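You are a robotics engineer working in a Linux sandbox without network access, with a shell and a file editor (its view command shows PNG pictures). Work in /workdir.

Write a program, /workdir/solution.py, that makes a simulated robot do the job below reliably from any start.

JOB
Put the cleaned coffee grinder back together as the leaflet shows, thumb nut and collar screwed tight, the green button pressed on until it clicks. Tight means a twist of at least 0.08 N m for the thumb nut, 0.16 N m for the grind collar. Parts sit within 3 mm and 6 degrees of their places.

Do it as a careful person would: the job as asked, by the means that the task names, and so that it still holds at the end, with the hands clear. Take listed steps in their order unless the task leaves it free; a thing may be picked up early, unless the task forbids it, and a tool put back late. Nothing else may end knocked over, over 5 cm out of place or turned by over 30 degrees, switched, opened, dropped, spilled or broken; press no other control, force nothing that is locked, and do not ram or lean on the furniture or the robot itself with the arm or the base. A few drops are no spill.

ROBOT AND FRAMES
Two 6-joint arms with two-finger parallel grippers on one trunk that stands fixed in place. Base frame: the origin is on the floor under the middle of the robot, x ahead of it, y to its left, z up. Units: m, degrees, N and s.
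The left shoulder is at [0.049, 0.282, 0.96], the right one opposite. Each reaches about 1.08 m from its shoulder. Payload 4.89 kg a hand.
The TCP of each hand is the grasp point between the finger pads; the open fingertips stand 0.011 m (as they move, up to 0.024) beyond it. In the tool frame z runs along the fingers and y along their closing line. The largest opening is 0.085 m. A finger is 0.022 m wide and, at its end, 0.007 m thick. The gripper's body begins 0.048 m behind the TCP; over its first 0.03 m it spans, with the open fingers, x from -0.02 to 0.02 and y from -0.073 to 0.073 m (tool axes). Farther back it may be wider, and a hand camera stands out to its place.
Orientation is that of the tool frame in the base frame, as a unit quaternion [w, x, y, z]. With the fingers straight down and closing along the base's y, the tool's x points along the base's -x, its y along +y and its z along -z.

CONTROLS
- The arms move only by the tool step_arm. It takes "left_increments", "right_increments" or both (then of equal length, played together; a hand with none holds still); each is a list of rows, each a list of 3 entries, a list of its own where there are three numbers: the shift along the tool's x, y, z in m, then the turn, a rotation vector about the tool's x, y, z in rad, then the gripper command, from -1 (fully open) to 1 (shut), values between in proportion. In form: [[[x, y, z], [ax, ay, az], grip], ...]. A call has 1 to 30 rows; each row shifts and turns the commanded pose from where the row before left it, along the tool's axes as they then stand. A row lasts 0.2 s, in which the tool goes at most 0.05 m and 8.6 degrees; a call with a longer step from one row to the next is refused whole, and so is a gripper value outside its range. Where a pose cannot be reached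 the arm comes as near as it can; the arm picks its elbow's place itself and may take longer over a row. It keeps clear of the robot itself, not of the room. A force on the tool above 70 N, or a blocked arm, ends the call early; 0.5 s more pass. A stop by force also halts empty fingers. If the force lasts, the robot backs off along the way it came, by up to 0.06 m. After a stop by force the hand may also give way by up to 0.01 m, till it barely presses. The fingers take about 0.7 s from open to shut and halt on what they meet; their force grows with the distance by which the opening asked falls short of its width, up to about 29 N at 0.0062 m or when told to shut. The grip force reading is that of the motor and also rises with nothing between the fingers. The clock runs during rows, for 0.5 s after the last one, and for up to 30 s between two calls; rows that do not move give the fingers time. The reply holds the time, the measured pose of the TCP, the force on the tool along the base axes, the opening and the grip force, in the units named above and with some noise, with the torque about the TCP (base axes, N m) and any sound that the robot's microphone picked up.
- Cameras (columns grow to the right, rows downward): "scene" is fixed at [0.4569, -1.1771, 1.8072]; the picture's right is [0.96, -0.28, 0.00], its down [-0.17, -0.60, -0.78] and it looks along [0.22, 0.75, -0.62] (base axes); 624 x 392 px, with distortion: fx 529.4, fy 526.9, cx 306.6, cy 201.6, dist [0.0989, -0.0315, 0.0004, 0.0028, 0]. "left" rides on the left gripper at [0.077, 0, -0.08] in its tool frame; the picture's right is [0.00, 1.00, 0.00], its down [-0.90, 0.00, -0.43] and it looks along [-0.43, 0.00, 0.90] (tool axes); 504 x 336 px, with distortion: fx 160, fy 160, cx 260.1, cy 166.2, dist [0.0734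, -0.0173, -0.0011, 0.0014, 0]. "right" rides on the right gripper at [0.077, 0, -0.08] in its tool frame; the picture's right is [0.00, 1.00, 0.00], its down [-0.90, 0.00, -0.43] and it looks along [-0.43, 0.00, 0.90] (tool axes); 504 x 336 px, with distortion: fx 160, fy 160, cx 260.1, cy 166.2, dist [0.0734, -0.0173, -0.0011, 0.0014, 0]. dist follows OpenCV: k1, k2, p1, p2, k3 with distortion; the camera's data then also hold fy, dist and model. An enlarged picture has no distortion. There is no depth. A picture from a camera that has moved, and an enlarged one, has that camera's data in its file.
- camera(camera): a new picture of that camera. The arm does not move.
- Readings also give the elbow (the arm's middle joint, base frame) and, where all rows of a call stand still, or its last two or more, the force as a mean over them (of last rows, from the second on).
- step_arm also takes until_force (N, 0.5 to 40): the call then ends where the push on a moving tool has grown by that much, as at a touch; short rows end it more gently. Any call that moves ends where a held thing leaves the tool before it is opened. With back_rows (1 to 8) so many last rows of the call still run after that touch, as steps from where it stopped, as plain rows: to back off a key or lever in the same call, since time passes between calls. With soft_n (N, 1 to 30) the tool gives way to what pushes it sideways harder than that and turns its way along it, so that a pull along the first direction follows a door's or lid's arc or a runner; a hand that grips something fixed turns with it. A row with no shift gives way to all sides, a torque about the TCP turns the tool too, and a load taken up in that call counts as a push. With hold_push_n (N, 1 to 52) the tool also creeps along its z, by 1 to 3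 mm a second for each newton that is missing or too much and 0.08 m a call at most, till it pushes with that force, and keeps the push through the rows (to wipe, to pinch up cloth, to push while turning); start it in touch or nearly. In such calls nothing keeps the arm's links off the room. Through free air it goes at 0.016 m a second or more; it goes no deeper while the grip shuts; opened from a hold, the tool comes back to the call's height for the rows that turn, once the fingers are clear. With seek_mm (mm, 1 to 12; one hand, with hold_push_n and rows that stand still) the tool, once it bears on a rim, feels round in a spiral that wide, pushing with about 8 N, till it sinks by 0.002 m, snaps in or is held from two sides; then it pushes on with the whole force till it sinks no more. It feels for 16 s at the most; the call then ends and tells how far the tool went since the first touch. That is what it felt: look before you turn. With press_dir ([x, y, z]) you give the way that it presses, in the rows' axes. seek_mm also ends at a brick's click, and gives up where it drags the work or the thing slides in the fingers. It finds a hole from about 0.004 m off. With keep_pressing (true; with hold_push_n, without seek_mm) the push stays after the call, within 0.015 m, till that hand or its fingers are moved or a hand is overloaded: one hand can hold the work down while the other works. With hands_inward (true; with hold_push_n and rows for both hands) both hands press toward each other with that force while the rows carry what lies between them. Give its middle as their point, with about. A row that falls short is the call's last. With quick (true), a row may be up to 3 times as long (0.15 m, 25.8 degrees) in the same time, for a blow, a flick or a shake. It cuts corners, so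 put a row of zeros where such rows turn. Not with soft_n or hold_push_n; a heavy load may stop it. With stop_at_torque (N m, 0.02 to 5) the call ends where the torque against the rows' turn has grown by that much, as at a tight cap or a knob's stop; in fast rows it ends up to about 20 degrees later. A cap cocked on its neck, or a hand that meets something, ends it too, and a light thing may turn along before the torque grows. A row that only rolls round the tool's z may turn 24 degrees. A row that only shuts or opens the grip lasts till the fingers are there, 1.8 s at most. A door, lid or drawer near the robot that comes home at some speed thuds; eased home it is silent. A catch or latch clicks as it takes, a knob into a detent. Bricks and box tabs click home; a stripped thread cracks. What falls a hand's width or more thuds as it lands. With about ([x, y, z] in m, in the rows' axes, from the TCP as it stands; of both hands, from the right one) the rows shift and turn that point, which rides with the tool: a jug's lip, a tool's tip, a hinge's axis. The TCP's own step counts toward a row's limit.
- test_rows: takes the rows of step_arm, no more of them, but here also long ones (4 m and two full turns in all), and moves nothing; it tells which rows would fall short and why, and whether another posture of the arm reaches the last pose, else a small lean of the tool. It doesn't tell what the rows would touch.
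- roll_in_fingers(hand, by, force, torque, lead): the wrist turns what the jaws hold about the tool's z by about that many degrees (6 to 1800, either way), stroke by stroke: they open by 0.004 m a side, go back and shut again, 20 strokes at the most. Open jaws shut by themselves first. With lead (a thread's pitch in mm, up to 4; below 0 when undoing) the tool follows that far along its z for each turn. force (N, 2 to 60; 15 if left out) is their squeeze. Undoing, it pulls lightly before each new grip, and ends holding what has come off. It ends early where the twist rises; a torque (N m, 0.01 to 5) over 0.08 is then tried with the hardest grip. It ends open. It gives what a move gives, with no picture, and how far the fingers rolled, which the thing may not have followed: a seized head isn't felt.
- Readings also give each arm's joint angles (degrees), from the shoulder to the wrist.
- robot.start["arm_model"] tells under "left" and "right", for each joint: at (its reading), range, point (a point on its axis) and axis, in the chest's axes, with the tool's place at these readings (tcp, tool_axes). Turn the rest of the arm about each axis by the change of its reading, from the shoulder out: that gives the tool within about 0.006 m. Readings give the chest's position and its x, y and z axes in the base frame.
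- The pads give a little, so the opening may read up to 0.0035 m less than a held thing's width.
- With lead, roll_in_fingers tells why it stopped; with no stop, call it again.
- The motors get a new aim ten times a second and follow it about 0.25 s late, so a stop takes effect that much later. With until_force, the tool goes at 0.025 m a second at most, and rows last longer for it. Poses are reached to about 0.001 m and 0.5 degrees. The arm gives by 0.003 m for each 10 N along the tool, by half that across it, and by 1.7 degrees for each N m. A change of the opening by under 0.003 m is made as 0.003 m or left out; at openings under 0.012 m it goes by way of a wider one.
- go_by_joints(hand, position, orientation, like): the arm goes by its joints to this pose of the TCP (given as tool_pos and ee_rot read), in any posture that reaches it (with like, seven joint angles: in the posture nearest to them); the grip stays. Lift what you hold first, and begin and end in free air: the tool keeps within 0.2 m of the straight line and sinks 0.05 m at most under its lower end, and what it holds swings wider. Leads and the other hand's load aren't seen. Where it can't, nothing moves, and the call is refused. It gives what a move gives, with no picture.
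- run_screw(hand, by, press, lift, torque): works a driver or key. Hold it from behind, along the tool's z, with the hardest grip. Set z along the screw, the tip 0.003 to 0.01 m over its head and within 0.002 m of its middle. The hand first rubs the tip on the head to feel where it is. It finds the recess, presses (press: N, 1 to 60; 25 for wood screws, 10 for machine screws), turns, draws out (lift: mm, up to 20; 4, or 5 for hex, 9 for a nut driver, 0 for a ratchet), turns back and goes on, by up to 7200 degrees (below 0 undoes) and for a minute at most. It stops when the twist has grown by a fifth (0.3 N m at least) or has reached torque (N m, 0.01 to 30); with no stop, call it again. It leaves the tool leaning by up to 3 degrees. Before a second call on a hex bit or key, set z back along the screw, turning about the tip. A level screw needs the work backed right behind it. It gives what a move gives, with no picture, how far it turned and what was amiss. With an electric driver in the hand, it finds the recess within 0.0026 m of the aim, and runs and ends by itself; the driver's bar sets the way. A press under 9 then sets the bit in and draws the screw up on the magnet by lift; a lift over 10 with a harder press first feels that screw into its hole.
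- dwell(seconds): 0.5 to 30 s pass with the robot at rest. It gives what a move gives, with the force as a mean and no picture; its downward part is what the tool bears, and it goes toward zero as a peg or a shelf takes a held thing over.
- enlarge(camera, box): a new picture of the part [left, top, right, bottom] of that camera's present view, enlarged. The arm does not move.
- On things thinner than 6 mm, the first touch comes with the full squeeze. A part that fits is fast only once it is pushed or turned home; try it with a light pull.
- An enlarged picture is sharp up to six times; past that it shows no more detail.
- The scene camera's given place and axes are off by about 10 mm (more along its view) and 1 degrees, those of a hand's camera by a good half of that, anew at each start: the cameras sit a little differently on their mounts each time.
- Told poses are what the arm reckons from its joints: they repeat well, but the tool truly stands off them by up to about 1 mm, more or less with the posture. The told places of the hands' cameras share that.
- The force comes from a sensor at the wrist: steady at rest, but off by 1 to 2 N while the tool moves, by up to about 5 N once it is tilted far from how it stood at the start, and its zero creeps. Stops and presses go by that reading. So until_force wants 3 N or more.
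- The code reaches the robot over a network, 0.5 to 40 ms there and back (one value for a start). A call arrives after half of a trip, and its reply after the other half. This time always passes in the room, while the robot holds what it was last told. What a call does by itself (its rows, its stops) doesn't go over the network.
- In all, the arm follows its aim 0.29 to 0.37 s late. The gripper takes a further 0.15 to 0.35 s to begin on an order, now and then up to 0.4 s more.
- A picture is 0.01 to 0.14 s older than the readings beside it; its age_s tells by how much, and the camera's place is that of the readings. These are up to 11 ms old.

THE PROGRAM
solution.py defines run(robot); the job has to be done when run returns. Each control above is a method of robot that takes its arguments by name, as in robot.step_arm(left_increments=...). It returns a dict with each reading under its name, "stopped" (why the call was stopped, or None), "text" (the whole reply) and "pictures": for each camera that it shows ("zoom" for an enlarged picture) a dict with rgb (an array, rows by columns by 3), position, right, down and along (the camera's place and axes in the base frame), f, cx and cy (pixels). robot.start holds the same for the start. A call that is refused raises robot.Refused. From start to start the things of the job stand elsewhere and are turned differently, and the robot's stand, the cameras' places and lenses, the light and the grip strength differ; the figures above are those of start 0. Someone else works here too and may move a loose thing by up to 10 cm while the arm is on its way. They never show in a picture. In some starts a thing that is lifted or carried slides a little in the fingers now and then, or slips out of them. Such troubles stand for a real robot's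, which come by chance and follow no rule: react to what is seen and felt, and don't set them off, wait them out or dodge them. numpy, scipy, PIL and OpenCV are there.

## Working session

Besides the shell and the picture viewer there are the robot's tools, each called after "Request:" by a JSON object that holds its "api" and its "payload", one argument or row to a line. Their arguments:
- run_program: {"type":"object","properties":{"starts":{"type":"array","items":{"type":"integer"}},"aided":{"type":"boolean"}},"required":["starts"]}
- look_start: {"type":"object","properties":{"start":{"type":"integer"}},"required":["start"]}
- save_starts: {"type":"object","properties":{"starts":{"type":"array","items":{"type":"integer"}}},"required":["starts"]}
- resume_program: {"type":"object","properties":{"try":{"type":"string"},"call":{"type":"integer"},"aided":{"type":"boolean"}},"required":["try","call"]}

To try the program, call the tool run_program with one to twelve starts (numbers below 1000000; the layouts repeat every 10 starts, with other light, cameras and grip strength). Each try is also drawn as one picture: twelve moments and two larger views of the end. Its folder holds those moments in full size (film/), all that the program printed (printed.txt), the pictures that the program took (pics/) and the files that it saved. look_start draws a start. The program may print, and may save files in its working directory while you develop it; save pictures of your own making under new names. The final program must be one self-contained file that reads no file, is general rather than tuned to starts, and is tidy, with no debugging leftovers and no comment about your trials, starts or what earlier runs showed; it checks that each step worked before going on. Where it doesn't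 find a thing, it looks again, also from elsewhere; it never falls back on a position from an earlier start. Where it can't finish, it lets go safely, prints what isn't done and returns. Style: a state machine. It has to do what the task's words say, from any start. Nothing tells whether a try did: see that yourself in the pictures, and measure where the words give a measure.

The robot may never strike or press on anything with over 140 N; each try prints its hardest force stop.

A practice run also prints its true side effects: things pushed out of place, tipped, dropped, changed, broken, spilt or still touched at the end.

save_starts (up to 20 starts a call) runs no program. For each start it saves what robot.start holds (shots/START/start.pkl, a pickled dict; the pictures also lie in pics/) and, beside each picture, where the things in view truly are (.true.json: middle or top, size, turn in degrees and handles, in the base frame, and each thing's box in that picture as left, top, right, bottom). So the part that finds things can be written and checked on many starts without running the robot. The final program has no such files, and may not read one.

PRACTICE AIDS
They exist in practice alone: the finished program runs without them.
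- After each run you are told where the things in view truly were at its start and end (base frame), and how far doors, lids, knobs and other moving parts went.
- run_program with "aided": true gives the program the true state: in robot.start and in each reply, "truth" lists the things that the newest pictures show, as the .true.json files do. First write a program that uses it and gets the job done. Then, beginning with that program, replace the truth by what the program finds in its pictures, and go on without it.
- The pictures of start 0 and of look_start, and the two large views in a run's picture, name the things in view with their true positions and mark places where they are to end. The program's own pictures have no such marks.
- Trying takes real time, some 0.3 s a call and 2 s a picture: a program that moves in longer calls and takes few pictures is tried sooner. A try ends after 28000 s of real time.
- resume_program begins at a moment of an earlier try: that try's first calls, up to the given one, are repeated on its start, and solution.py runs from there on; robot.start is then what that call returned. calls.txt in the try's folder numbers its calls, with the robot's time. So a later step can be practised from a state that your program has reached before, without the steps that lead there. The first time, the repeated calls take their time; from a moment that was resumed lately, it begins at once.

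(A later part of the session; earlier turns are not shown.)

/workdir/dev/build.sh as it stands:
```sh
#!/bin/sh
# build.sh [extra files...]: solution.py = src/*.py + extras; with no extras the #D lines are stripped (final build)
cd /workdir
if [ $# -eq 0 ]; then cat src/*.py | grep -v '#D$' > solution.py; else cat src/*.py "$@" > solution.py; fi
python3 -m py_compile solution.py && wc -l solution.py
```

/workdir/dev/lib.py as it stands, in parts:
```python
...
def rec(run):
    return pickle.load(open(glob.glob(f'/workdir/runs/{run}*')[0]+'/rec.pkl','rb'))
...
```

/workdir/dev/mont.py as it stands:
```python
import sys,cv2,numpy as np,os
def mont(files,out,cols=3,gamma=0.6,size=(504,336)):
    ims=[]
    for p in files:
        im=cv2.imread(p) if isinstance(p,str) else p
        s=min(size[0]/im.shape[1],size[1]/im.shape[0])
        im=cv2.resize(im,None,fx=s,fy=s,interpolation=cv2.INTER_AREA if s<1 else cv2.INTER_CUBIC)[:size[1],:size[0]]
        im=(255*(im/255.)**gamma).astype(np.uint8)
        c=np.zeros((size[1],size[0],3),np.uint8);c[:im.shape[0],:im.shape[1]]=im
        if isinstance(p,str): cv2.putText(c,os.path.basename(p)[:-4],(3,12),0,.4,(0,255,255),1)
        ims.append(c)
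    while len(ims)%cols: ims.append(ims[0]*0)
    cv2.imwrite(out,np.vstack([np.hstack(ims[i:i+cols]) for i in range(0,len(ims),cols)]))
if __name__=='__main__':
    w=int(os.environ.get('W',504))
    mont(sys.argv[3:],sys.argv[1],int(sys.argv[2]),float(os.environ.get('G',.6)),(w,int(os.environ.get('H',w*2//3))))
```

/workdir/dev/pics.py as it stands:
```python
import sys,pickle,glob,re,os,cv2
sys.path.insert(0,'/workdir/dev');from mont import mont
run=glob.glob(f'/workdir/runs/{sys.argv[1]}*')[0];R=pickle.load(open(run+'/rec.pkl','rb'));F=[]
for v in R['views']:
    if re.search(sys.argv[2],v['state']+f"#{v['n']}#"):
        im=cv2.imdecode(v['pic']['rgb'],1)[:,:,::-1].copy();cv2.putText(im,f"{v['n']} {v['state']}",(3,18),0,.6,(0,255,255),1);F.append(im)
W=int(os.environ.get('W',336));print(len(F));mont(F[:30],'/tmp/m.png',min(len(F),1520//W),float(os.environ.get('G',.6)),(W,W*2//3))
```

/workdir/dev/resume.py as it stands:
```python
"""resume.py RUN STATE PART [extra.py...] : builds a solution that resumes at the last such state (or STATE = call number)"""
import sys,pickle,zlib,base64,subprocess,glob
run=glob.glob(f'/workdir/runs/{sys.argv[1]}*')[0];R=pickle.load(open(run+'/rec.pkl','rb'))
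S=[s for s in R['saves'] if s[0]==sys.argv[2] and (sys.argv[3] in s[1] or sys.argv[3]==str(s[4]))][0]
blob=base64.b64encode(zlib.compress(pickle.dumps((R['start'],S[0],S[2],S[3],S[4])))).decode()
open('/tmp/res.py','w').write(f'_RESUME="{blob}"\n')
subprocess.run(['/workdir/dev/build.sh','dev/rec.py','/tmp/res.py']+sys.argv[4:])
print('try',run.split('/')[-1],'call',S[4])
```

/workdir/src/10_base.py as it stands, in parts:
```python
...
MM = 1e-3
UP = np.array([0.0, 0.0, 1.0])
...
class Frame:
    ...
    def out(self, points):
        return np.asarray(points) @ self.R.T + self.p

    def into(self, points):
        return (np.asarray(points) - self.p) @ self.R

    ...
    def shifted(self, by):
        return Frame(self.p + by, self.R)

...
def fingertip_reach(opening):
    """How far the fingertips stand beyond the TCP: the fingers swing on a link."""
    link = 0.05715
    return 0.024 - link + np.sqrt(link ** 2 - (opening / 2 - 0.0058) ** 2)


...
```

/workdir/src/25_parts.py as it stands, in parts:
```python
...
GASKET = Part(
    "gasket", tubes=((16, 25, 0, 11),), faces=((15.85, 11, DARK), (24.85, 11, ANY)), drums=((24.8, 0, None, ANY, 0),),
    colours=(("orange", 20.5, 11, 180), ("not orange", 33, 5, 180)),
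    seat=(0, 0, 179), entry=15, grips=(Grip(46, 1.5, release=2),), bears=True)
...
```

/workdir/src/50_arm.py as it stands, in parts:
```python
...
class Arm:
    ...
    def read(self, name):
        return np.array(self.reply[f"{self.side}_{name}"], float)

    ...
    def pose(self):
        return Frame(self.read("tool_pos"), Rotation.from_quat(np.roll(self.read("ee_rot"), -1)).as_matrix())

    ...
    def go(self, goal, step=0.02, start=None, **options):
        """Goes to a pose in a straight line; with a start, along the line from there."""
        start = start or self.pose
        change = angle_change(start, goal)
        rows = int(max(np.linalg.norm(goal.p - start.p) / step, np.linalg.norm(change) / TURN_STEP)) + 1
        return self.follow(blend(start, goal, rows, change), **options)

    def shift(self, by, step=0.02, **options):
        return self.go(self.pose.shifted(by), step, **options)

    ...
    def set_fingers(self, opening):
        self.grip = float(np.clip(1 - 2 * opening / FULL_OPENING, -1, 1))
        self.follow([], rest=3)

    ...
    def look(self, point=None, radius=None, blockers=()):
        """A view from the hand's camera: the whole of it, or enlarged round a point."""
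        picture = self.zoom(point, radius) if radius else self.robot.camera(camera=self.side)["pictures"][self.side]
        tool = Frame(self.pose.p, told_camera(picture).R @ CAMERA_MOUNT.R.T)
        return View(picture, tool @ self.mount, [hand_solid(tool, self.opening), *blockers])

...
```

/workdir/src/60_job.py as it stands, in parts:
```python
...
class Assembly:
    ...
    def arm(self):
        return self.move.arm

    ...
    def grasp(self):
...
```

View /tmp/m.png

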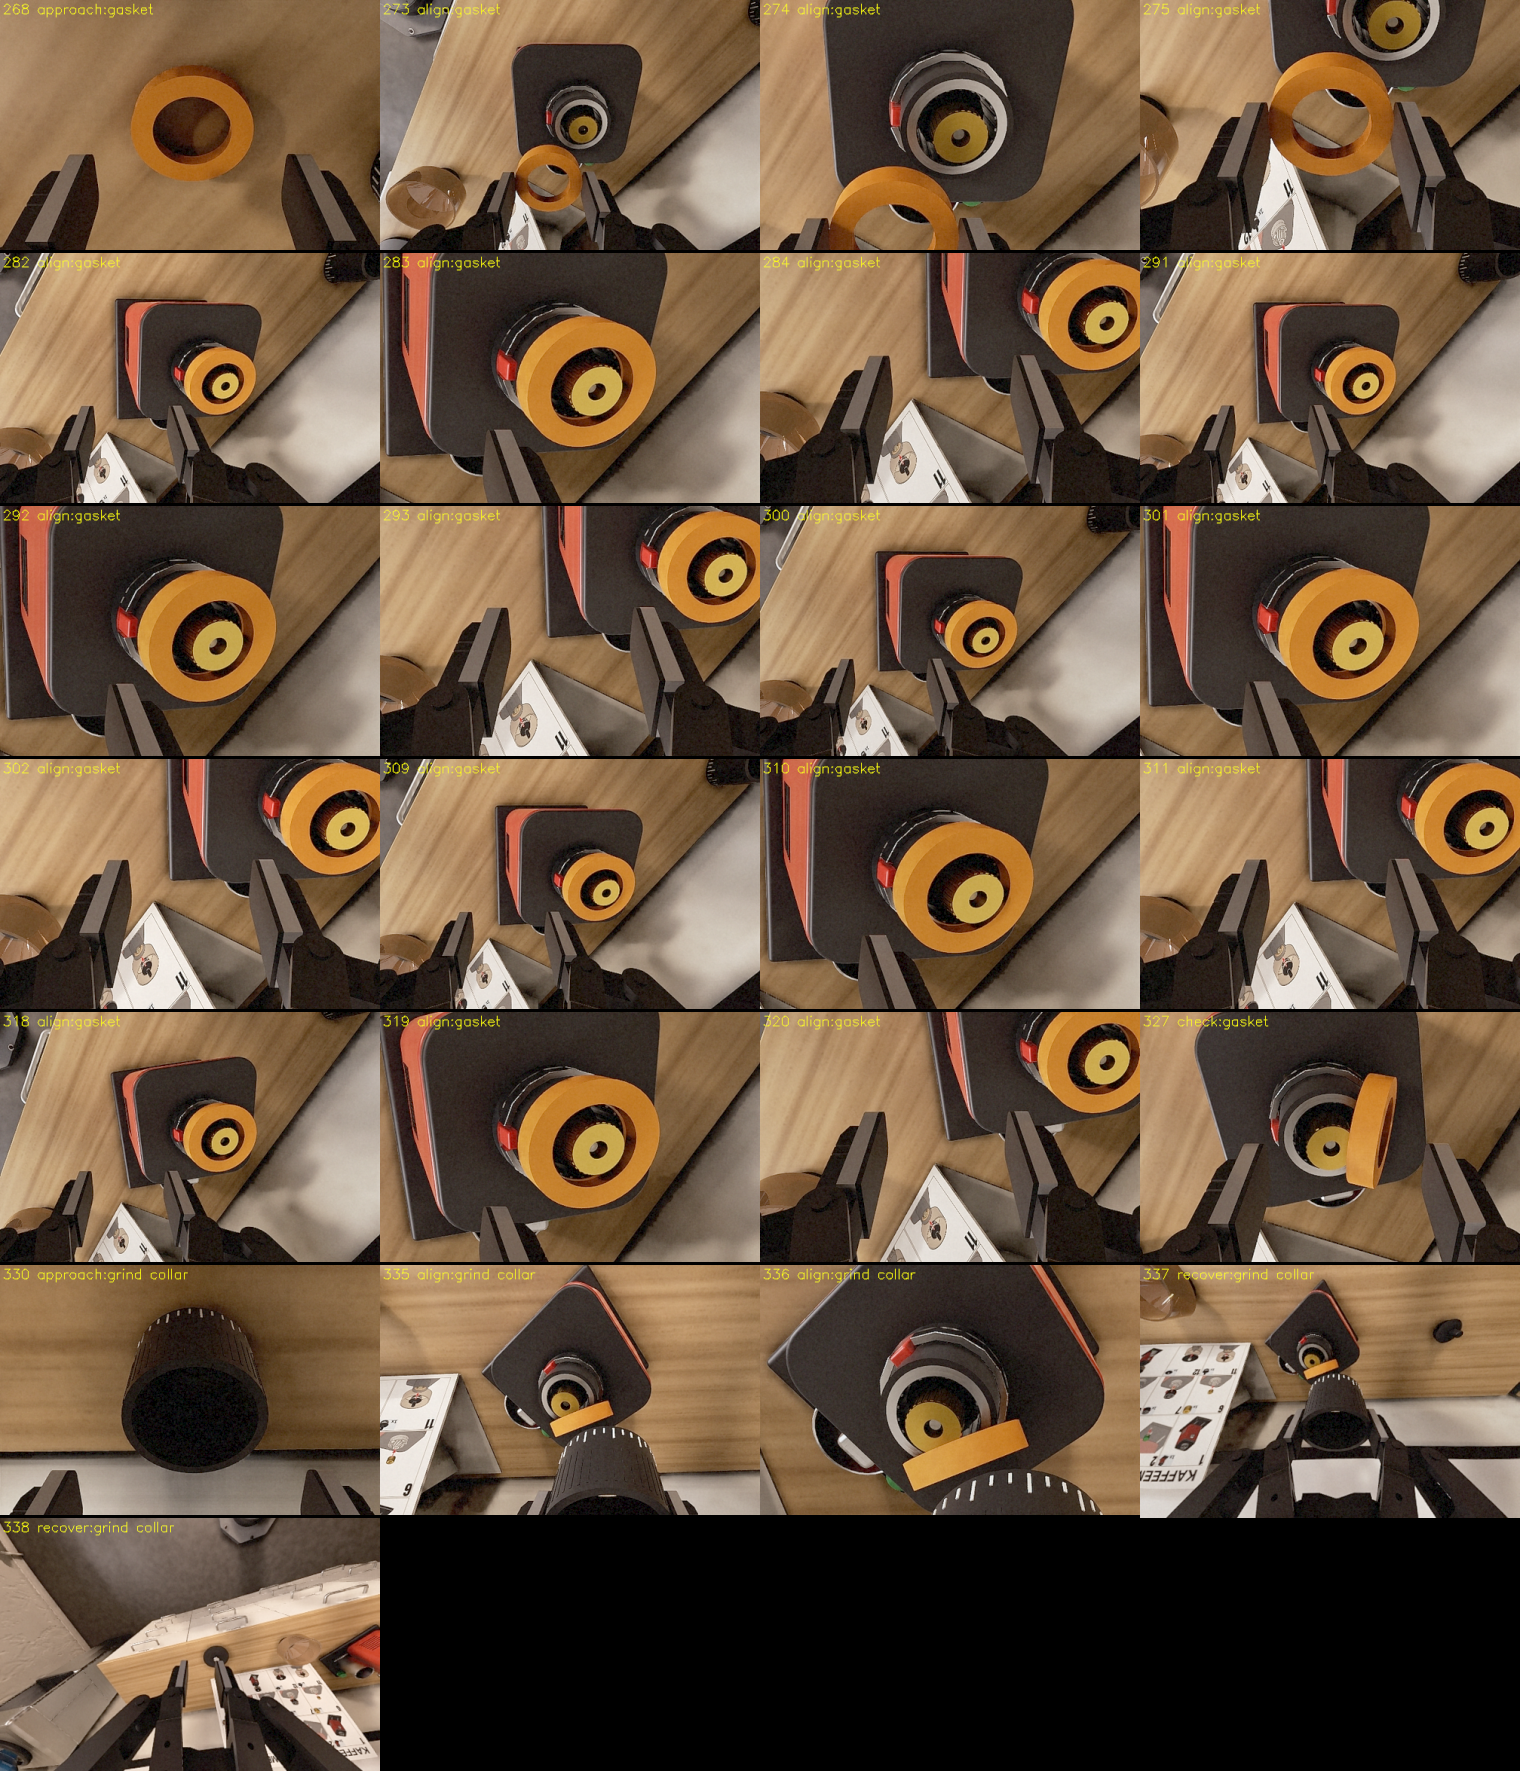

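```bash
cd /workdir/dev; cat > /tmp/t.py <<'EOF'
import sys;sys.path.insert(0,'/workdir/dev')
from lib import *
R=rec('016')
for e in R['log']:
    r=e['reply']
    if e['n'] in list(range(268,283))+list(range(103,119)):
        nm='gasket' if e['n']>200 else 'paddle wheel'
        t=[t for t in r.get('truth') or [] if t['name']==nm]
        T=Frame(np.array(r['left_tool_pos']),Rotation.from_quat(np.roll(r['left_ee_rot'],-1)).as_matrix()) if 'left_tool_pos' in r else None
        print(e['n'],e['call'],e['state'][:8],T and T.p/MM,r.get('left_grip_width'),r.get('left_grasp_force'),r.get('left_wrist_force'),t and (T and T.into(t[0]['centre'])/MM,t[0]['tilt'],t[0]['size'],t[0]['foot_top_z']))
EOF
python3 /tmp/t.py; cd ..; ls runs/006_start3/pics | wc -l;  W=500 python3 dev/pics.py 006 'gasket'
```

```text
103 enlarge approach None None None None (None, 0, [0.042, 0.042, 0.012], [0.822, 0.834])
104 step_arm grasp:pa [645.  296.4 845.8] 0.0581 0.0 [-0.2, -0.2, 0.1] (array([-0.07, -0.44, 17.8 ]), 0, [0.042, 0.042, 0.012], [0.822, 0.834])
105 step_arm grasp:pa [645.1 296.3 848.3] 0.0376 29.3 [-2.2, -0.7, 8.1] (array([ 0.06,  0.7 , 20.3 ]), 0, [0.042, 0.042, 0.012], [0.822, 0.834])
106 step_arm grasp:pa [645.  296.2 848.3] 0.0581 0.1 [-0.5, -0.1, -0.1] (array([-0.04, -0.2 , 20.3 ]), 0, [0.042, 0.042, 0.012], [0.822, 0.834])
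107 step_arm grasp:pa [645.1 296.4 881.7] 0.0581 0.0 [-0.5, -0.3, -0.4] (array([-0.01, -0.4 , 53.7 ]), 0, [0.042, 0.042, 0.012], [0.822, 0.834])
108 step_arm approach [645.1 296.3 881.4] 0.0581 0.0 [-0.4, -0.4, -0.4] (array([-0.01, -0.3 , 53.4 ]), 0, [0.042, 0.042, 0.012], [0.822, 0.834])
109 step_arm approach [645.1 296.3 881.4] 0.0581 0.1 [-0.5, -0.3, -0.4] (array([-0.01, -0.3 , 53.4 ]), 0, [0.042, 0.042, 0.012], [0.822, 0.834])
110 enlarge approach None None None None (None, 0, [0.042, 0.042, 0.012], [0.822, 0.834])
111 step_arm grasp:pa [645.2 296.3 845.3] 0.0581 0.1 [-0.3, -0.2, 0.4] (array([ 0.27, -0.4 , 17.3 ]), 0, [0.042, 0.042, 0.012], [0.822, 0.834])
112 step_arm grasp:pa [645.  296.  847.7] 0.0396 28.5 [-1.3, -0.4, 5.8] (array([ 0.02,  1.85, 18.72]), 2, [0.042, 0.042, 0.012], [0.822, 0.836])
113 step_arm grasp:pa [645.4 296.5 882. ] 0.0396 27.9 [-0.1, -0.1, -0.4] (array([ 0.46,  1.39, 19.01]), 3, [0.042, 0.042, 0.012], [0.856, 0.87])
114 step_arm carry:pa [ 803.1  100.  1049. ] 0.0396 28.0 [-0.1, 0.0, -0.2] (array([ 0.18,  1.88, 19.01]), 3, [0.042, 0.042, 0.012], [1.023, 1.037])
115 enlarge align:pa None None None None (None, 3, [0.042, 0.042, 0.012], [1.023, 1.037])
116 enlarge align:pa None None None None (None, 3, [0.042, 0.042, 0.012], [1.023, 1.037])
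117 enlarge align:pa None None None None (None, 3, [0.042, 0.042, 0.012], [1.023, 1.037])
118 step_arm align:pa [ 790.4   82.8 1048.9] 0.0396 28.4 [-0.7, -0.2, -0.4] (array([ 0.52,  1.29, 19.03]), 1, [0.042, 0.042, 0.012], [1.023, 1.036])
268 enlarge approach None None None None (None, 0, [0.05, 0.05, 0.011], [0.822, 0.833])
269 step_arm grasp:ga [850.9 297.3 845.6] 0.062 0.0 [-0.2, 0.0, 0.1] (array([-0.28, -0.07, 18.6 ]), 0, [0.05, 0.05, 0.011], [0.822, 0.833])
270 step_arm grasp:ga [850.7 297.2 845.9] 0.0464 1.4 [-0.2, 0.1, 1.4] (array([ 0.47,  0.76, 18.9 ]), 0, [0.05, 0.05, 0.011], [0.822, 0.833])
271 step_arm grasp:ga [850.7 297.2 880. ] 0.0464 0.7 [-0.2, 0.1, -0.5] (array([ 0.45,  0.73, 24.  ]), 0, [0.05, 0.05, 0.011], [0.85, 0.861])
272 step_arm carry:ga [ 790.2   43.6 1049.8] 0.046 0.8 [-0.2, 0.1, -0.7] (array([ 0.34,  0.07, 23.8 ]), 0, [0.05, 0.05, 0.011], [1.02, 1.031])
273 enlarge align:ga None None None None (None, 0, [0.05, 0.05, 0.011], [1.02, 1.031])
274 enlarge align:ga None None None None (None, 0, [0.05, 0.05, 0.011], [1.02, 1.031])
275 enlarge align:ga None None None None (None, 0, [0.05, 0.05, 0.011], [1.02, 1.031])
276 step_arm align:ga [ 791.4   82.5 1050.1] 0.0464 0.7 [-0.1, -0.1, 0.2] (array([ 0.32, -0.23, 24.36]), 8, [0.05, 0.05, 0.011], [1.016, 1.036])
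277 step_arm seat:gas [ 790.6   81.7 1041.2] 0.046 1.2 [-0.4, 0.2, 0.6] (array([-0.32,  0.29, 24.46]), 8, [0.05, 0.05, 0.011], [1.007, 1.027])
278 step_arm seat:gas [ 791.    81.3 1039.3] 0.046 0.1 [-0.1, 0.1, 0.2] (array([ 0.01, -1.35, 33.48]), 0, [0.05, 0.05, 0.011], [1.001, 1.012])
279 step_arm seat:gas [ 791.6   78.4 1033.3] 0.0469 1.7 [-1.6, -0.7, 6.6] (array([ 2.71,  1.95, 26.91]), 4, [0.05, 0.05, 0.011], [0.999, 1.015])
280 step_arm seat:gas [ 792.4   79.  1046. ] 0.046 0.0 [-0.3, -0.1, -0.1] (array([ 1.72, -1.3 , 40.41]), 0, [0.05, 0.05, 0.011], [1.001, 1.012])
281 step_arm carry:ga [ 741.7   32.2 1049.3] 0.046 0.1 [-0.1, -0.1, 0.1] (array([ 9.55, 65.86, 51.63]), 0, [0.05, 0.05, 0.011], [1.001, 1.012])
282 enlarge align:ga None None None None (None, 0, [0.05, 0.05, 0.011], [1.001, 1.012])
134Traceback (most recent call last):
  File "/workdir/dev/pics.py", line 6, in <module>
    im=cv2.imdecode(v['pic']['rgb'],1)[:,:,::-1].copy();cv2.putText(im,f"{v['n']} {v['state']}",(3,18),0,.6,(0,255,255),1);F.append(im)
                    ~^^^^^^^
KeyError: 'pic'
```

View /tmp/m.png

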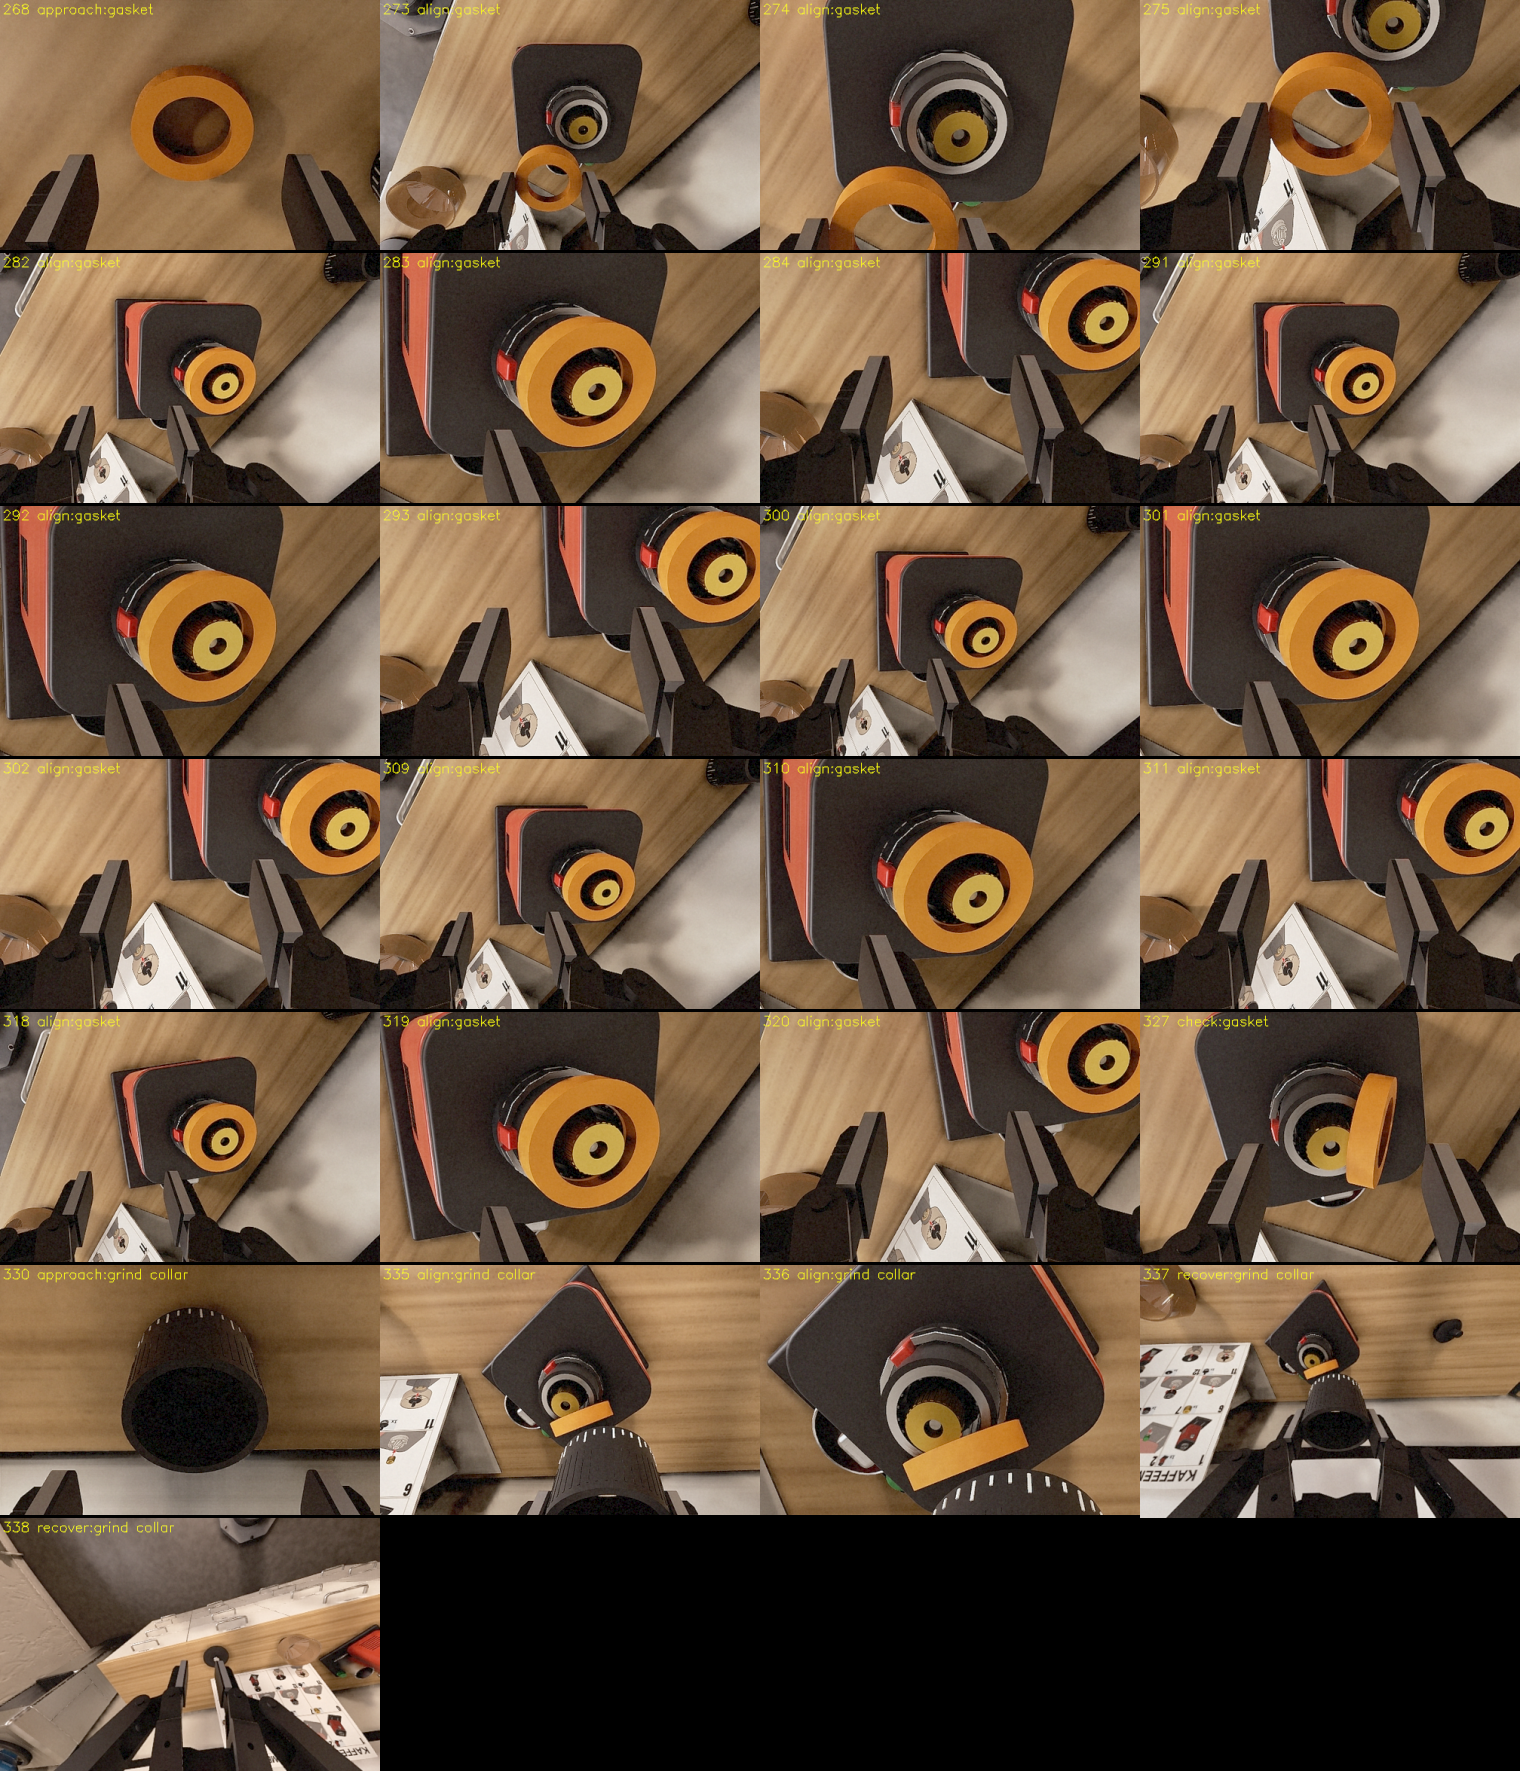

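```bash
cd /workdir; head -3 runs/016_start19/calls.txt | cut -c1-150; tail -2 runs/016_start19/calls.txt | cut -c1-150; cat > /tmp/x.py <<'EOF'
def _HOOK(job):
    room=job.room;arm=job.arm;move=job.move
    def rep(t):
        b=job.robot.truth['gasket'];print(t,arm.opening,arm.read('grasp_force'),arm.force,arm.pose.into(b['centre'])/MM,b['tilt'],b['size'],b['foot_top_z'])
    for w in (43,40,36,30,0):
        b=job.robot.truth['gasket'];goal=Frame(np.r_[b['centre'][:2],room.counter])@move.grasp
        goal=goal.shifted(UP*(fingertip_reach(max(w,24)*MM)-fingertip_reach(.046)))
        arm.go(goal,.005,rest=1,until_force=6);arm.set_fingers(w*MM);rep(f'--{w} shut')
        arm.shift(.03*UP,.008);rep('lift');arm.look(arm.pose.out((0,0,.018)),.045)
        arm.shift(.03*UP,.03);arm.shift(-.03*UP,.03);rep('shake')
        arm.go(goal,.004,until_force=4);arm.set_fingers(.064);arm.shift(.02*UP,.008);rep('open')
EOF
python3 dev/resume.py 016 grasp gasket /tmp/x.py
```

```text
1 2.6 s step_arm
2 4.8 s step_arm
3 4.8 s enlarge
337 726.8 s camera
338 726.9 s camera
1690 solution.py
try 016_start19 call 268
```

Request:
{"api": "resume_program", "payload": {
  "try": "016_start19",
  "call": 268,
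  "aided": true
}}

```text
start 19: the program ran to its end; ended at 625 s after 45 calls; force stops 0; side effects: none; picture: runs/017_start19/film.png
truly, at the start (base frame, m): grinder body middle [0.864, 0.03, 0.917], turned 59.0 degrees; paddle wheel middle [0.645, 0.296, 0.828], turned -55.0 degrees; cone burr middle [0.717, 0.486, 0.831], turned -46.0 degrees; ring burr middle [0.726, 0.236, 0.835], turned 75.0 degrees; gasket middle [0.851, 0.297, 0.827], turned 149.0 degrees; bean hopper middle [0.703, -0.193, 0.864], turned 165.0 degrees; finger guard middle [0.802, 0.373, 0.849], turned 90.0 degrees; hopper lid middle [0.698, -0.476, 0.836], turned -121.0 degrees; grounds cup middle [0.867, 0.196, 0.857], turned 35.0 degrees; thumb nut middle [0.683, -0.318, 0.829], turned -105.0 degrees; grind collar middle [0.956, 0.346, 0.847], turned 174.0 degrees; start button middle [0.661, 0.105, 0.829], turned 74.0 degrees
truly, at the end (base frame, m): grinder body middle [0.813, 0.053, 0.917], turned 35.0 degrees; paddle wheel middle [0.79, 0.085, 0.978], turned -62.0 degrees; cone burr middle [0.79, 0.085, 0.993], turned -48.0 degrees; ring burr middle [0.79, 0.085, 0.993], turned 34.0 degrees; gasket middle [0.852, 0.299, 0.827], turned 149.0 degrees; bean hopper middle [0.703, -0.193, 0.864], turned 165.0 degrees; finger guard middle [0.802, 0.373, 0.849], turned 90.0 degrees; hopper lid middle [0.698, -0.476, 0.836], turned -121.0 degrees; grounds cup middle [0.839, 0.015, 0.871], turned 32.0 degrees; thumb nut middle [0.79, 0.085, 1.009], turned -107.0 degrees; grind collar middle [0.956, 0.346, 0.847], turned 174.0 degrees; start button middle [0.902, 0.016, 0.844], turned 73.0 degrees; top workshop drawer middle [0.715, 0.465, 0.693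], slid to 0.0 (shut 0.0, open 0.306); top plan drawer middle [0.719, 0.045, 0.693], slid to 0.0 (shut 0.0, open 0.306); third workshop drawer middle [0.715, 0.465, 0.513], slid to 0.0 (shut 0.0, open 0.306)
truly, parts that move: top plan drawer slides from 0 (shut) to 306 (open) mm: 0 at the start, 0 to 0 on the way, 0 at the end; third plan drawer slides from 0 (shut) to 306 (open) mm: 0 at the start, 0 to 0 on the way, 0 at the end; top workshop drawer slides from 0 (shut) to 306 (open) mm: 0 at the start, 0 to 0 on the way, 0 at the end; top guest drawer slides from 0 (shut) to 306 (open) mm: 0 at the start, 0 to 0 on the way, 0 at the end; third workshop drawer slides from 0 (shut) to 306 (open) mm: 0 at the start, 0 to 0 on the way, 0 at the end; third guest drawer slides from 0 (shut) to 306 (open) mm: 0 at the start, 0 to 0 on the way, 0 at the end
last  calls 313 time 624.6 cpu 1
```

```bash
cd /workdir; cat runs/017*/log.txt | cut -c1-200; W=300 python3 dev/pics.py 017 .
```

```text
--43 shut 0.0436 1.8 [-0.3  -0.18  0.48] [ 1.06  0.43 16.5 ] 0 [0.05, 0.05, 0.011] [0.822, 0.833]
lift 0.0436 1.1 [-0.1  0.  -0.4] [ 1.11  0.24 16.6 ] 0 [0.05, 0.05, 0.011] [0.852, 0.863]
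shake 0.0436 1.4 [-0.3 -0.1 -0.1] [ 1.19  0.3  16.6 ] 0 [0.05, 0.05, 0.011] [0.852, 0.863]
open 0.0645 0.0 [-0.2  0.  -0.5] [ 0.59 -0.05 37.7 ] 0 [0.05, 0.05, 0.011] [0.822, 0.833]
--40 shut 0.0411 1.9 [-0.18 -0.03  1.25] [-0.19  0.3  18.5 ] 0 [0.05, 0.05, 0.011] [0.822, 0.833]
lift 0.0411 2.0 [-0.1  0.4 -0.6] [-0.45  0.28 19.6 ] 0 [0.05, 0.05, 0.011] [0.851, 0.862]
shake 0.0411 1.8 [-0.4  0.1  0.2] [-0.19  0.11 19.  ] 0 [0.05, 0.05, 0.011] [0.85, 0.862]
open 0.064 0.0 [-0.2 -0.2 -0.4] [-0.07 -0.07 38.9 ] 0 [0.05, 0.05, 0.011] [0.822, 0.833]
--36 shut 0.0372 3.1 [-0.75 -0.14  2.14] [ 0.07 -0.1  20.3 ] 1 [0.05, 0.05, 0.011] [0.822, 0.833]
lift 0.0376 3.0 [-0.2 -0.3 -0.5] [-0.02  0.64 20.1 ] 1 [0.05, 0.05, 0.011] [0.851, 0.862]
shake 0.0372 3.1 [-0.3 -0.5 -0.2] [-0.06  0.55 19.4 ] 1 [0.05, 0.05, 0.011] [0.851, 0.862]
   [293] stop: row 8 (left hand): touch
open 0.0645 0.0 [ 0.  -0.1 -0.7] [-0.36 -0.26 40.3 ] 0 [0.05, 0.05, 0.011] [0.822, 0.833]
--30 shut 0.0332 6.7 [-0.94 -0.2   2.33] [ 0.32  0.49 20.  ] 0 [0.05, 0.05, 0.011] [0.822, 0.833]
lift 0.0332 6.4 [-0.3  0.  -0.7] [ 0.77  0.27 20.2 ] 0 [0.05, 0.05, 0.011] [0.85, 0.862]
shake 0.0328 6.7 [-0.4 -0.2 -0.1] [ 0.37  0.46 20.6 ] 0 [0.05, 0.05, 0.011] [0.85, 0.862]
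   [302] stop: row 8 (left hand): touch
open 0.0649 0.0 [-0.3  0.  -0.4] [ 0.54  0.07 41.2 ] 0 [0.05, 0.05, 0.011] [0.822, 0.833]
--0 shut 0.026 28.7 [-1.34 -0.2   3.51] [ 0.35  0.63 20.8 ] 0 [0.05, 0.05, 0.011] [0.822, 0.833]
lift 0.0255 28.8 [-0.1 -0.1 -0.6] [ 0.11 -0.06 20.9 ] 0 [0.05, 0.05, 0.011] [0.85, 0.861]
shake 0.0255 29.0 [-0.3  0.1  0.1] [ 0.31  0.24 20.9 ] 0 [0.05, 0.05, 0.011] [0.85, 0.861]
   [311] stop: row 8 (left hand): touch
open 0.0645 0.1 [ 0.  0. -1.] [-0.32  0.66 41.8 ] 0 [0.05, 0.05, 0.011] [0.822, 0.833]
5
```

View /tmp/m.png

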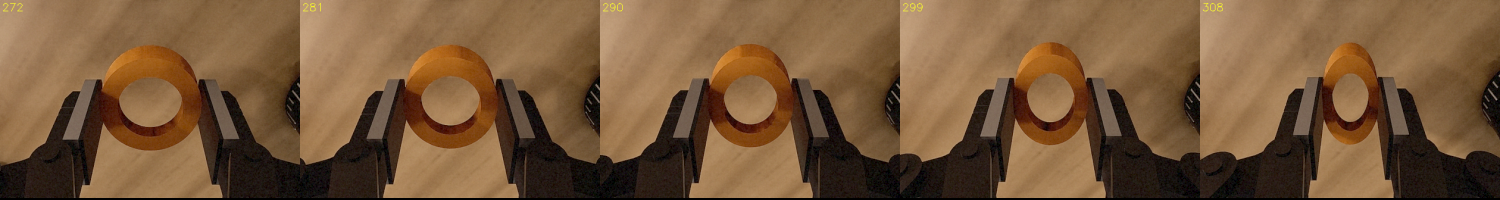

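```bash
cd /workdir; cat > /tmp/x.py <<'EOF'
def _HOOK(job):
    room=job.room;arm=job.arm;move=job.move
    ax=np.r_[job.robot.truth['thumb nut']['centre'][:2],.822] if 'thumb nut' in job.robot.truth else room.grinder.p
    def rep(t):
        b=job.robot.truth['gasket'];print(t,arm.opening,arm.read('grasp_force'),arm.force,arm.pose.into(b['centre'])/MM,b['tilt'],(b['centre']-ax)[:2]/MM,(np.array(b['foot_top_z'])-.822)/MM)
    for w,off,rel in ((36,(0,0),0),(36,(1.5,0),5.5),(36,(0,1.5),5.5),(30,(0,0),5.5),(30,(-2.5,0),5.5),(40,(0,0),0),(36,(0,-3),5.5)):
        b=job.robot.truth['gasket'];g=move.grasp.shifted(UP*(fingertip_reach(w*MM)-fingertip_reach(.046)))
        goal=Frame(np.r_[b['centre'][:2],b['centre'][2]-.0055])@g
        arm.go(goal.shifted(.02*UP),.01);arm.go(goal,.005,rest=1,until_force=6);arm.set_fingers(w*MM);rep(f'--{w} {off} {rel} shut')
        seat=Frame(room.seat(GASKET).p+goal.R@(*off,0)*MM)@g
        arm.go(Frame(np.r_[arm.pose.p[:2],seat.p[2]+.03],goal.R),.01);arm.go(seat.shifted(.03*UP),rest=2);rep('over')
        arm.go(seat.shifted(rel*MM*UP),.003,until_force=4);rep('down')
        arm.set_fingers(.059);arm.shift(.02*UP,.008);rep('open')
EOF
python3 dev/resume.py 016 grasp gasket /tmp/x.py
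```

```text
1692 solution.py
try 016_start19 call 268
```

Request:
{"api": "resume_program", "payload": {
  "try": "016_start19",
  "call": 268,
  "aided": true
}}

```text
start 19: the program ran to its end; ended at 652 s after 56 calls; force stops 0; side effects: none; picture: runs/018_start19/film.png
truly, at the start (base frame, m): grinder body middle [0.864, 0.03, 0.917], turned 59.0 degrees; paddle wheel middle [0.645, 0.296, 0.828], turned -55.0 degrees; cone burr middle [0.717, 0.486, 0.831], turned -46.0 degrees; ring burr middle [0.726, 0.236, 0.835], turned 75.0 degrees; gasket middle [0.851, 0.297, 0.827], turned 149.0 degrees; bean hopper middle [0.703, -0.193, 0.864], turned 165.0 degrees; finger guard middle [0.802, 0.373, 0.849], turned 90.0 degrees; hopper lid middle [0.698, -0.476, 0.836], turned -121.0 degrees; grounds cup middle [0.867, 0.196, 0.857], turned 35.0 degrees; thumb nut middle [0.683, -0.318, 0.829], turned -105.0 degrees; grind collar middle [0.956, 0.346, 0.847], turned 174.0 degrees; start button middle [0.661, 0.105, 0.829], turned 74.0 degrees
truly, at the end (base frame, m): grinder body middle [0.813, 0.053, 0.917], turned 35.0 degrees; ring burr middle [0.79, 0.086, 0.993], turned 33.0 degrees; gasket middle [0.791, 0.086, 1.006], turned 143.0 degrees; bean hopper middle [0.703, -0.193, 0.864], turned 165.0 degrees; finger guard middle [0.802, 0.373, 0.849], turned 90.0 degrees; hopper lid middle [0.698, -0.476, 0.836], turned -121.0 degrees; grounds cup middle [0.839, 0.015, 0.871], turned 32.0 degrees; thumb nut middle [0.79, 0.085, 1.009], turned -107.0 degrees; grind collar middle [0.956, 0.346, 0.847], turned 174.0 degrees; start button middle [0.902, 0.016, 0.844], turned 73.0 degrees; top plan drawer middle [0.719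, 0.045, 0.693], slid to 0.0 (shut 0.0, open 0.306); leaflet middle [0.913, -0.313, 0.955], turned -90.0 degrees
truly, parts that move: top workshop drawer slides from 0 (shut) to 306 (open) mm: 0 at the start, 0 to 0 on the way, 0 at the end; top plan drawer slides from 0 (shut) to 306 (open) mm: 0 at the start, 0 to 0 on the way, 0 at the end; third workshop drawer slides from 0 (shut) to 306 (open) mm: 0 at the start, 0 to 0 on the way, 0 at the end; third plan drawer slides from 0 (shut) to 306 (open) mm: 0 at the start, 0 to 0 on the way, 0 at the end
last  calls 324 time 652.1 cpu 1
```

```bash
cd /workdir; cat runs/018*/log.txt | cut -c1-200
```

```text
--36 (0, 0) 0 shut 0.0376 3.9 [-0.91 -0.33  2.75] [ 0.93  0.7  19.9 ] 0 [ 62. 213.] [ 0. 11.]
over 0.0372 3.2 [-0.26 -0.03 -0.15] [ 0.95  0.1  20.3 ] 0 [0. 1.] [206. 217.]
   [274] stop: row 10 (left hand): touch
down 0.0488 29.2 [-0.3  0.2 -0.2] [ 1.4   0.32 20.11] 1 [0. 1.] [184. 196.]
open 0.0587 0.0 [-0.5 -0.4 -1. ] [ 1.05  0.43 45.91] 0 [0. 1.] [179. 190.]
--36 (1.5, 0) 5.5 shut 0.0495 28.3 [-0.17 -0.3   0.44] [ 0.33  0.15 17.9 ] 0 [0. 1.] [179. 190.]
over 0.0372 3.6 [-0.04  0.01 -0.34] [-0.12 -0.39 24.9 ] 0 [-1.  1.] [202. 214.]
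   [282] stop: row 9 (left hand): touch
down 0.0356 0.1 [-0.4  0.2 -0.3] [-0.67  0.52 32.41] 0 [0. 1.] [179. 190.]
open 0.0587 0.0 [-0.1 -0.4 -0.4] [-0.75  0.71 52.51] 0 [0. 1.] [179. 190.]
--36 (0, 1.5) 5.5 shut 0.0493 28.6 [-0.08 -0.24  0.15] [-0.05 -0.02 17.6 ] 1 [0. 1.] [179. 191.]
over 0.0372 3.0 [-0.07 -0.13 -0.48] [ 0.03 -0.06 23.5 ] 1 [1. 1.] [204. 217.]
   [290] stop: row 9 (left hand): touch
down 0.0488 29.1 [-0.3 -0.2  0.2] [-0.48  0.54 21.8 ] 1 [2. 1.] [184. 196.]
open 0.0587 0.1 [-0.5 -0.1 -0.5] [ 0.15 -0.08 47.7 ] 0 [1. 1.] [179. 190.]
--30 (0, 0) 5.5 shut 0.0495 28.8 [-0.38 -0.09  0.35] [-0.08 -0.12 18.4 ] 0 [1. 1.] [179. 190.]
over 0.0323 6.9 [-0.43 -0.43 -0.64] [-0.13  0.36 24.7 ] 1 [0. 1.] [203. 215.]
   [298] stop: row 9 (left hand): the held thing left the tool
down 0.0297 0.1 [-0.4  0.3  0.6] [-0.21  4.31 28.99] 0 [3. 2.] [184. 195.]
open 0.0587 0.0 [-0.3 -0.1 -0.5] [ 0.71  3.15 50.7 ] 7 [2. 2.] [178. 196.]
--30 (-2.5, 0) 5.5 shut 0.0499 29.0 [-0.15 -0.17  0.39] [ 0.02 -0.4  19.3 ] 7 [1. 1.] [177. 197.]
   [304] stop: row 3 (left hand): the held thing left the tool
over 0.0297 0.2 [-0.33  0.11 -0.38] [ 2.31  5.29 46.5 ] 10 [4. 3.] [177. 198.]
   [306] stop: row 8 (left hand): touch
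down 0.0299 0.2 [-0.4 -0.6  0.4] [ 2.98  6.91 28.9 ] 0 [4. 4.] [184. 195.]
open 0.0587 0.1 [-0.2 -0.3 -0.5] [ 2.12  6.67 48.8 ] 1 [5. 4.] [183. 195.]
--40 (0, 0) 0 shut 0.0495 25.0 [-0.23 -0.37  0.27] [-0.75 -0.   17.7 ] 1 [5. 4.] [183. 195.]
   [312] stop: row 3 (left hand): the held thing left the tool
over 0.0407 1.8 [-0.28  0.03 -0.4 ] [-0.84  0.41 21.2 ] 2 [1. 0.] [205. 217.]
   [314] stop: row 10 (left hand): touch
down 0.0488 22.5 [ 0.2 -0.3 -0.5] [-0.76  0.47 19.7 ] 1 [1. 0.] [184. 196.]
open 0.0587 0.1 [ 0.  -0.2 -0.3] [-0.77  0.37 46.  ] 0 [1. 0.] [179. 190.]
--36 (0, -3) 5.5 shut 0.0493 28.5 [-0.25 -0.08  0.57] [ 1.09  0.   18.3 ] 0 [1. 1.] [179. 190.]
over 0.0372 2.9 [ 0.36 -0.17 -0.46] [ 1.11  0.21 23.69] 1 [-3.  0.] [203. 215.]
   [322] stop: row 9 (left hand): touch
down 0.0363 0.7 [-1.2 -1.   2.2] [ 1.11  5.34 28.8 ] 5 [1. 2.] [179. 195.]
open 0.0592 0.1 [ 0.   0.1 -0.6] [-0.02  3.78 50.57] 0 [1. 1.] [179. 190.]
```

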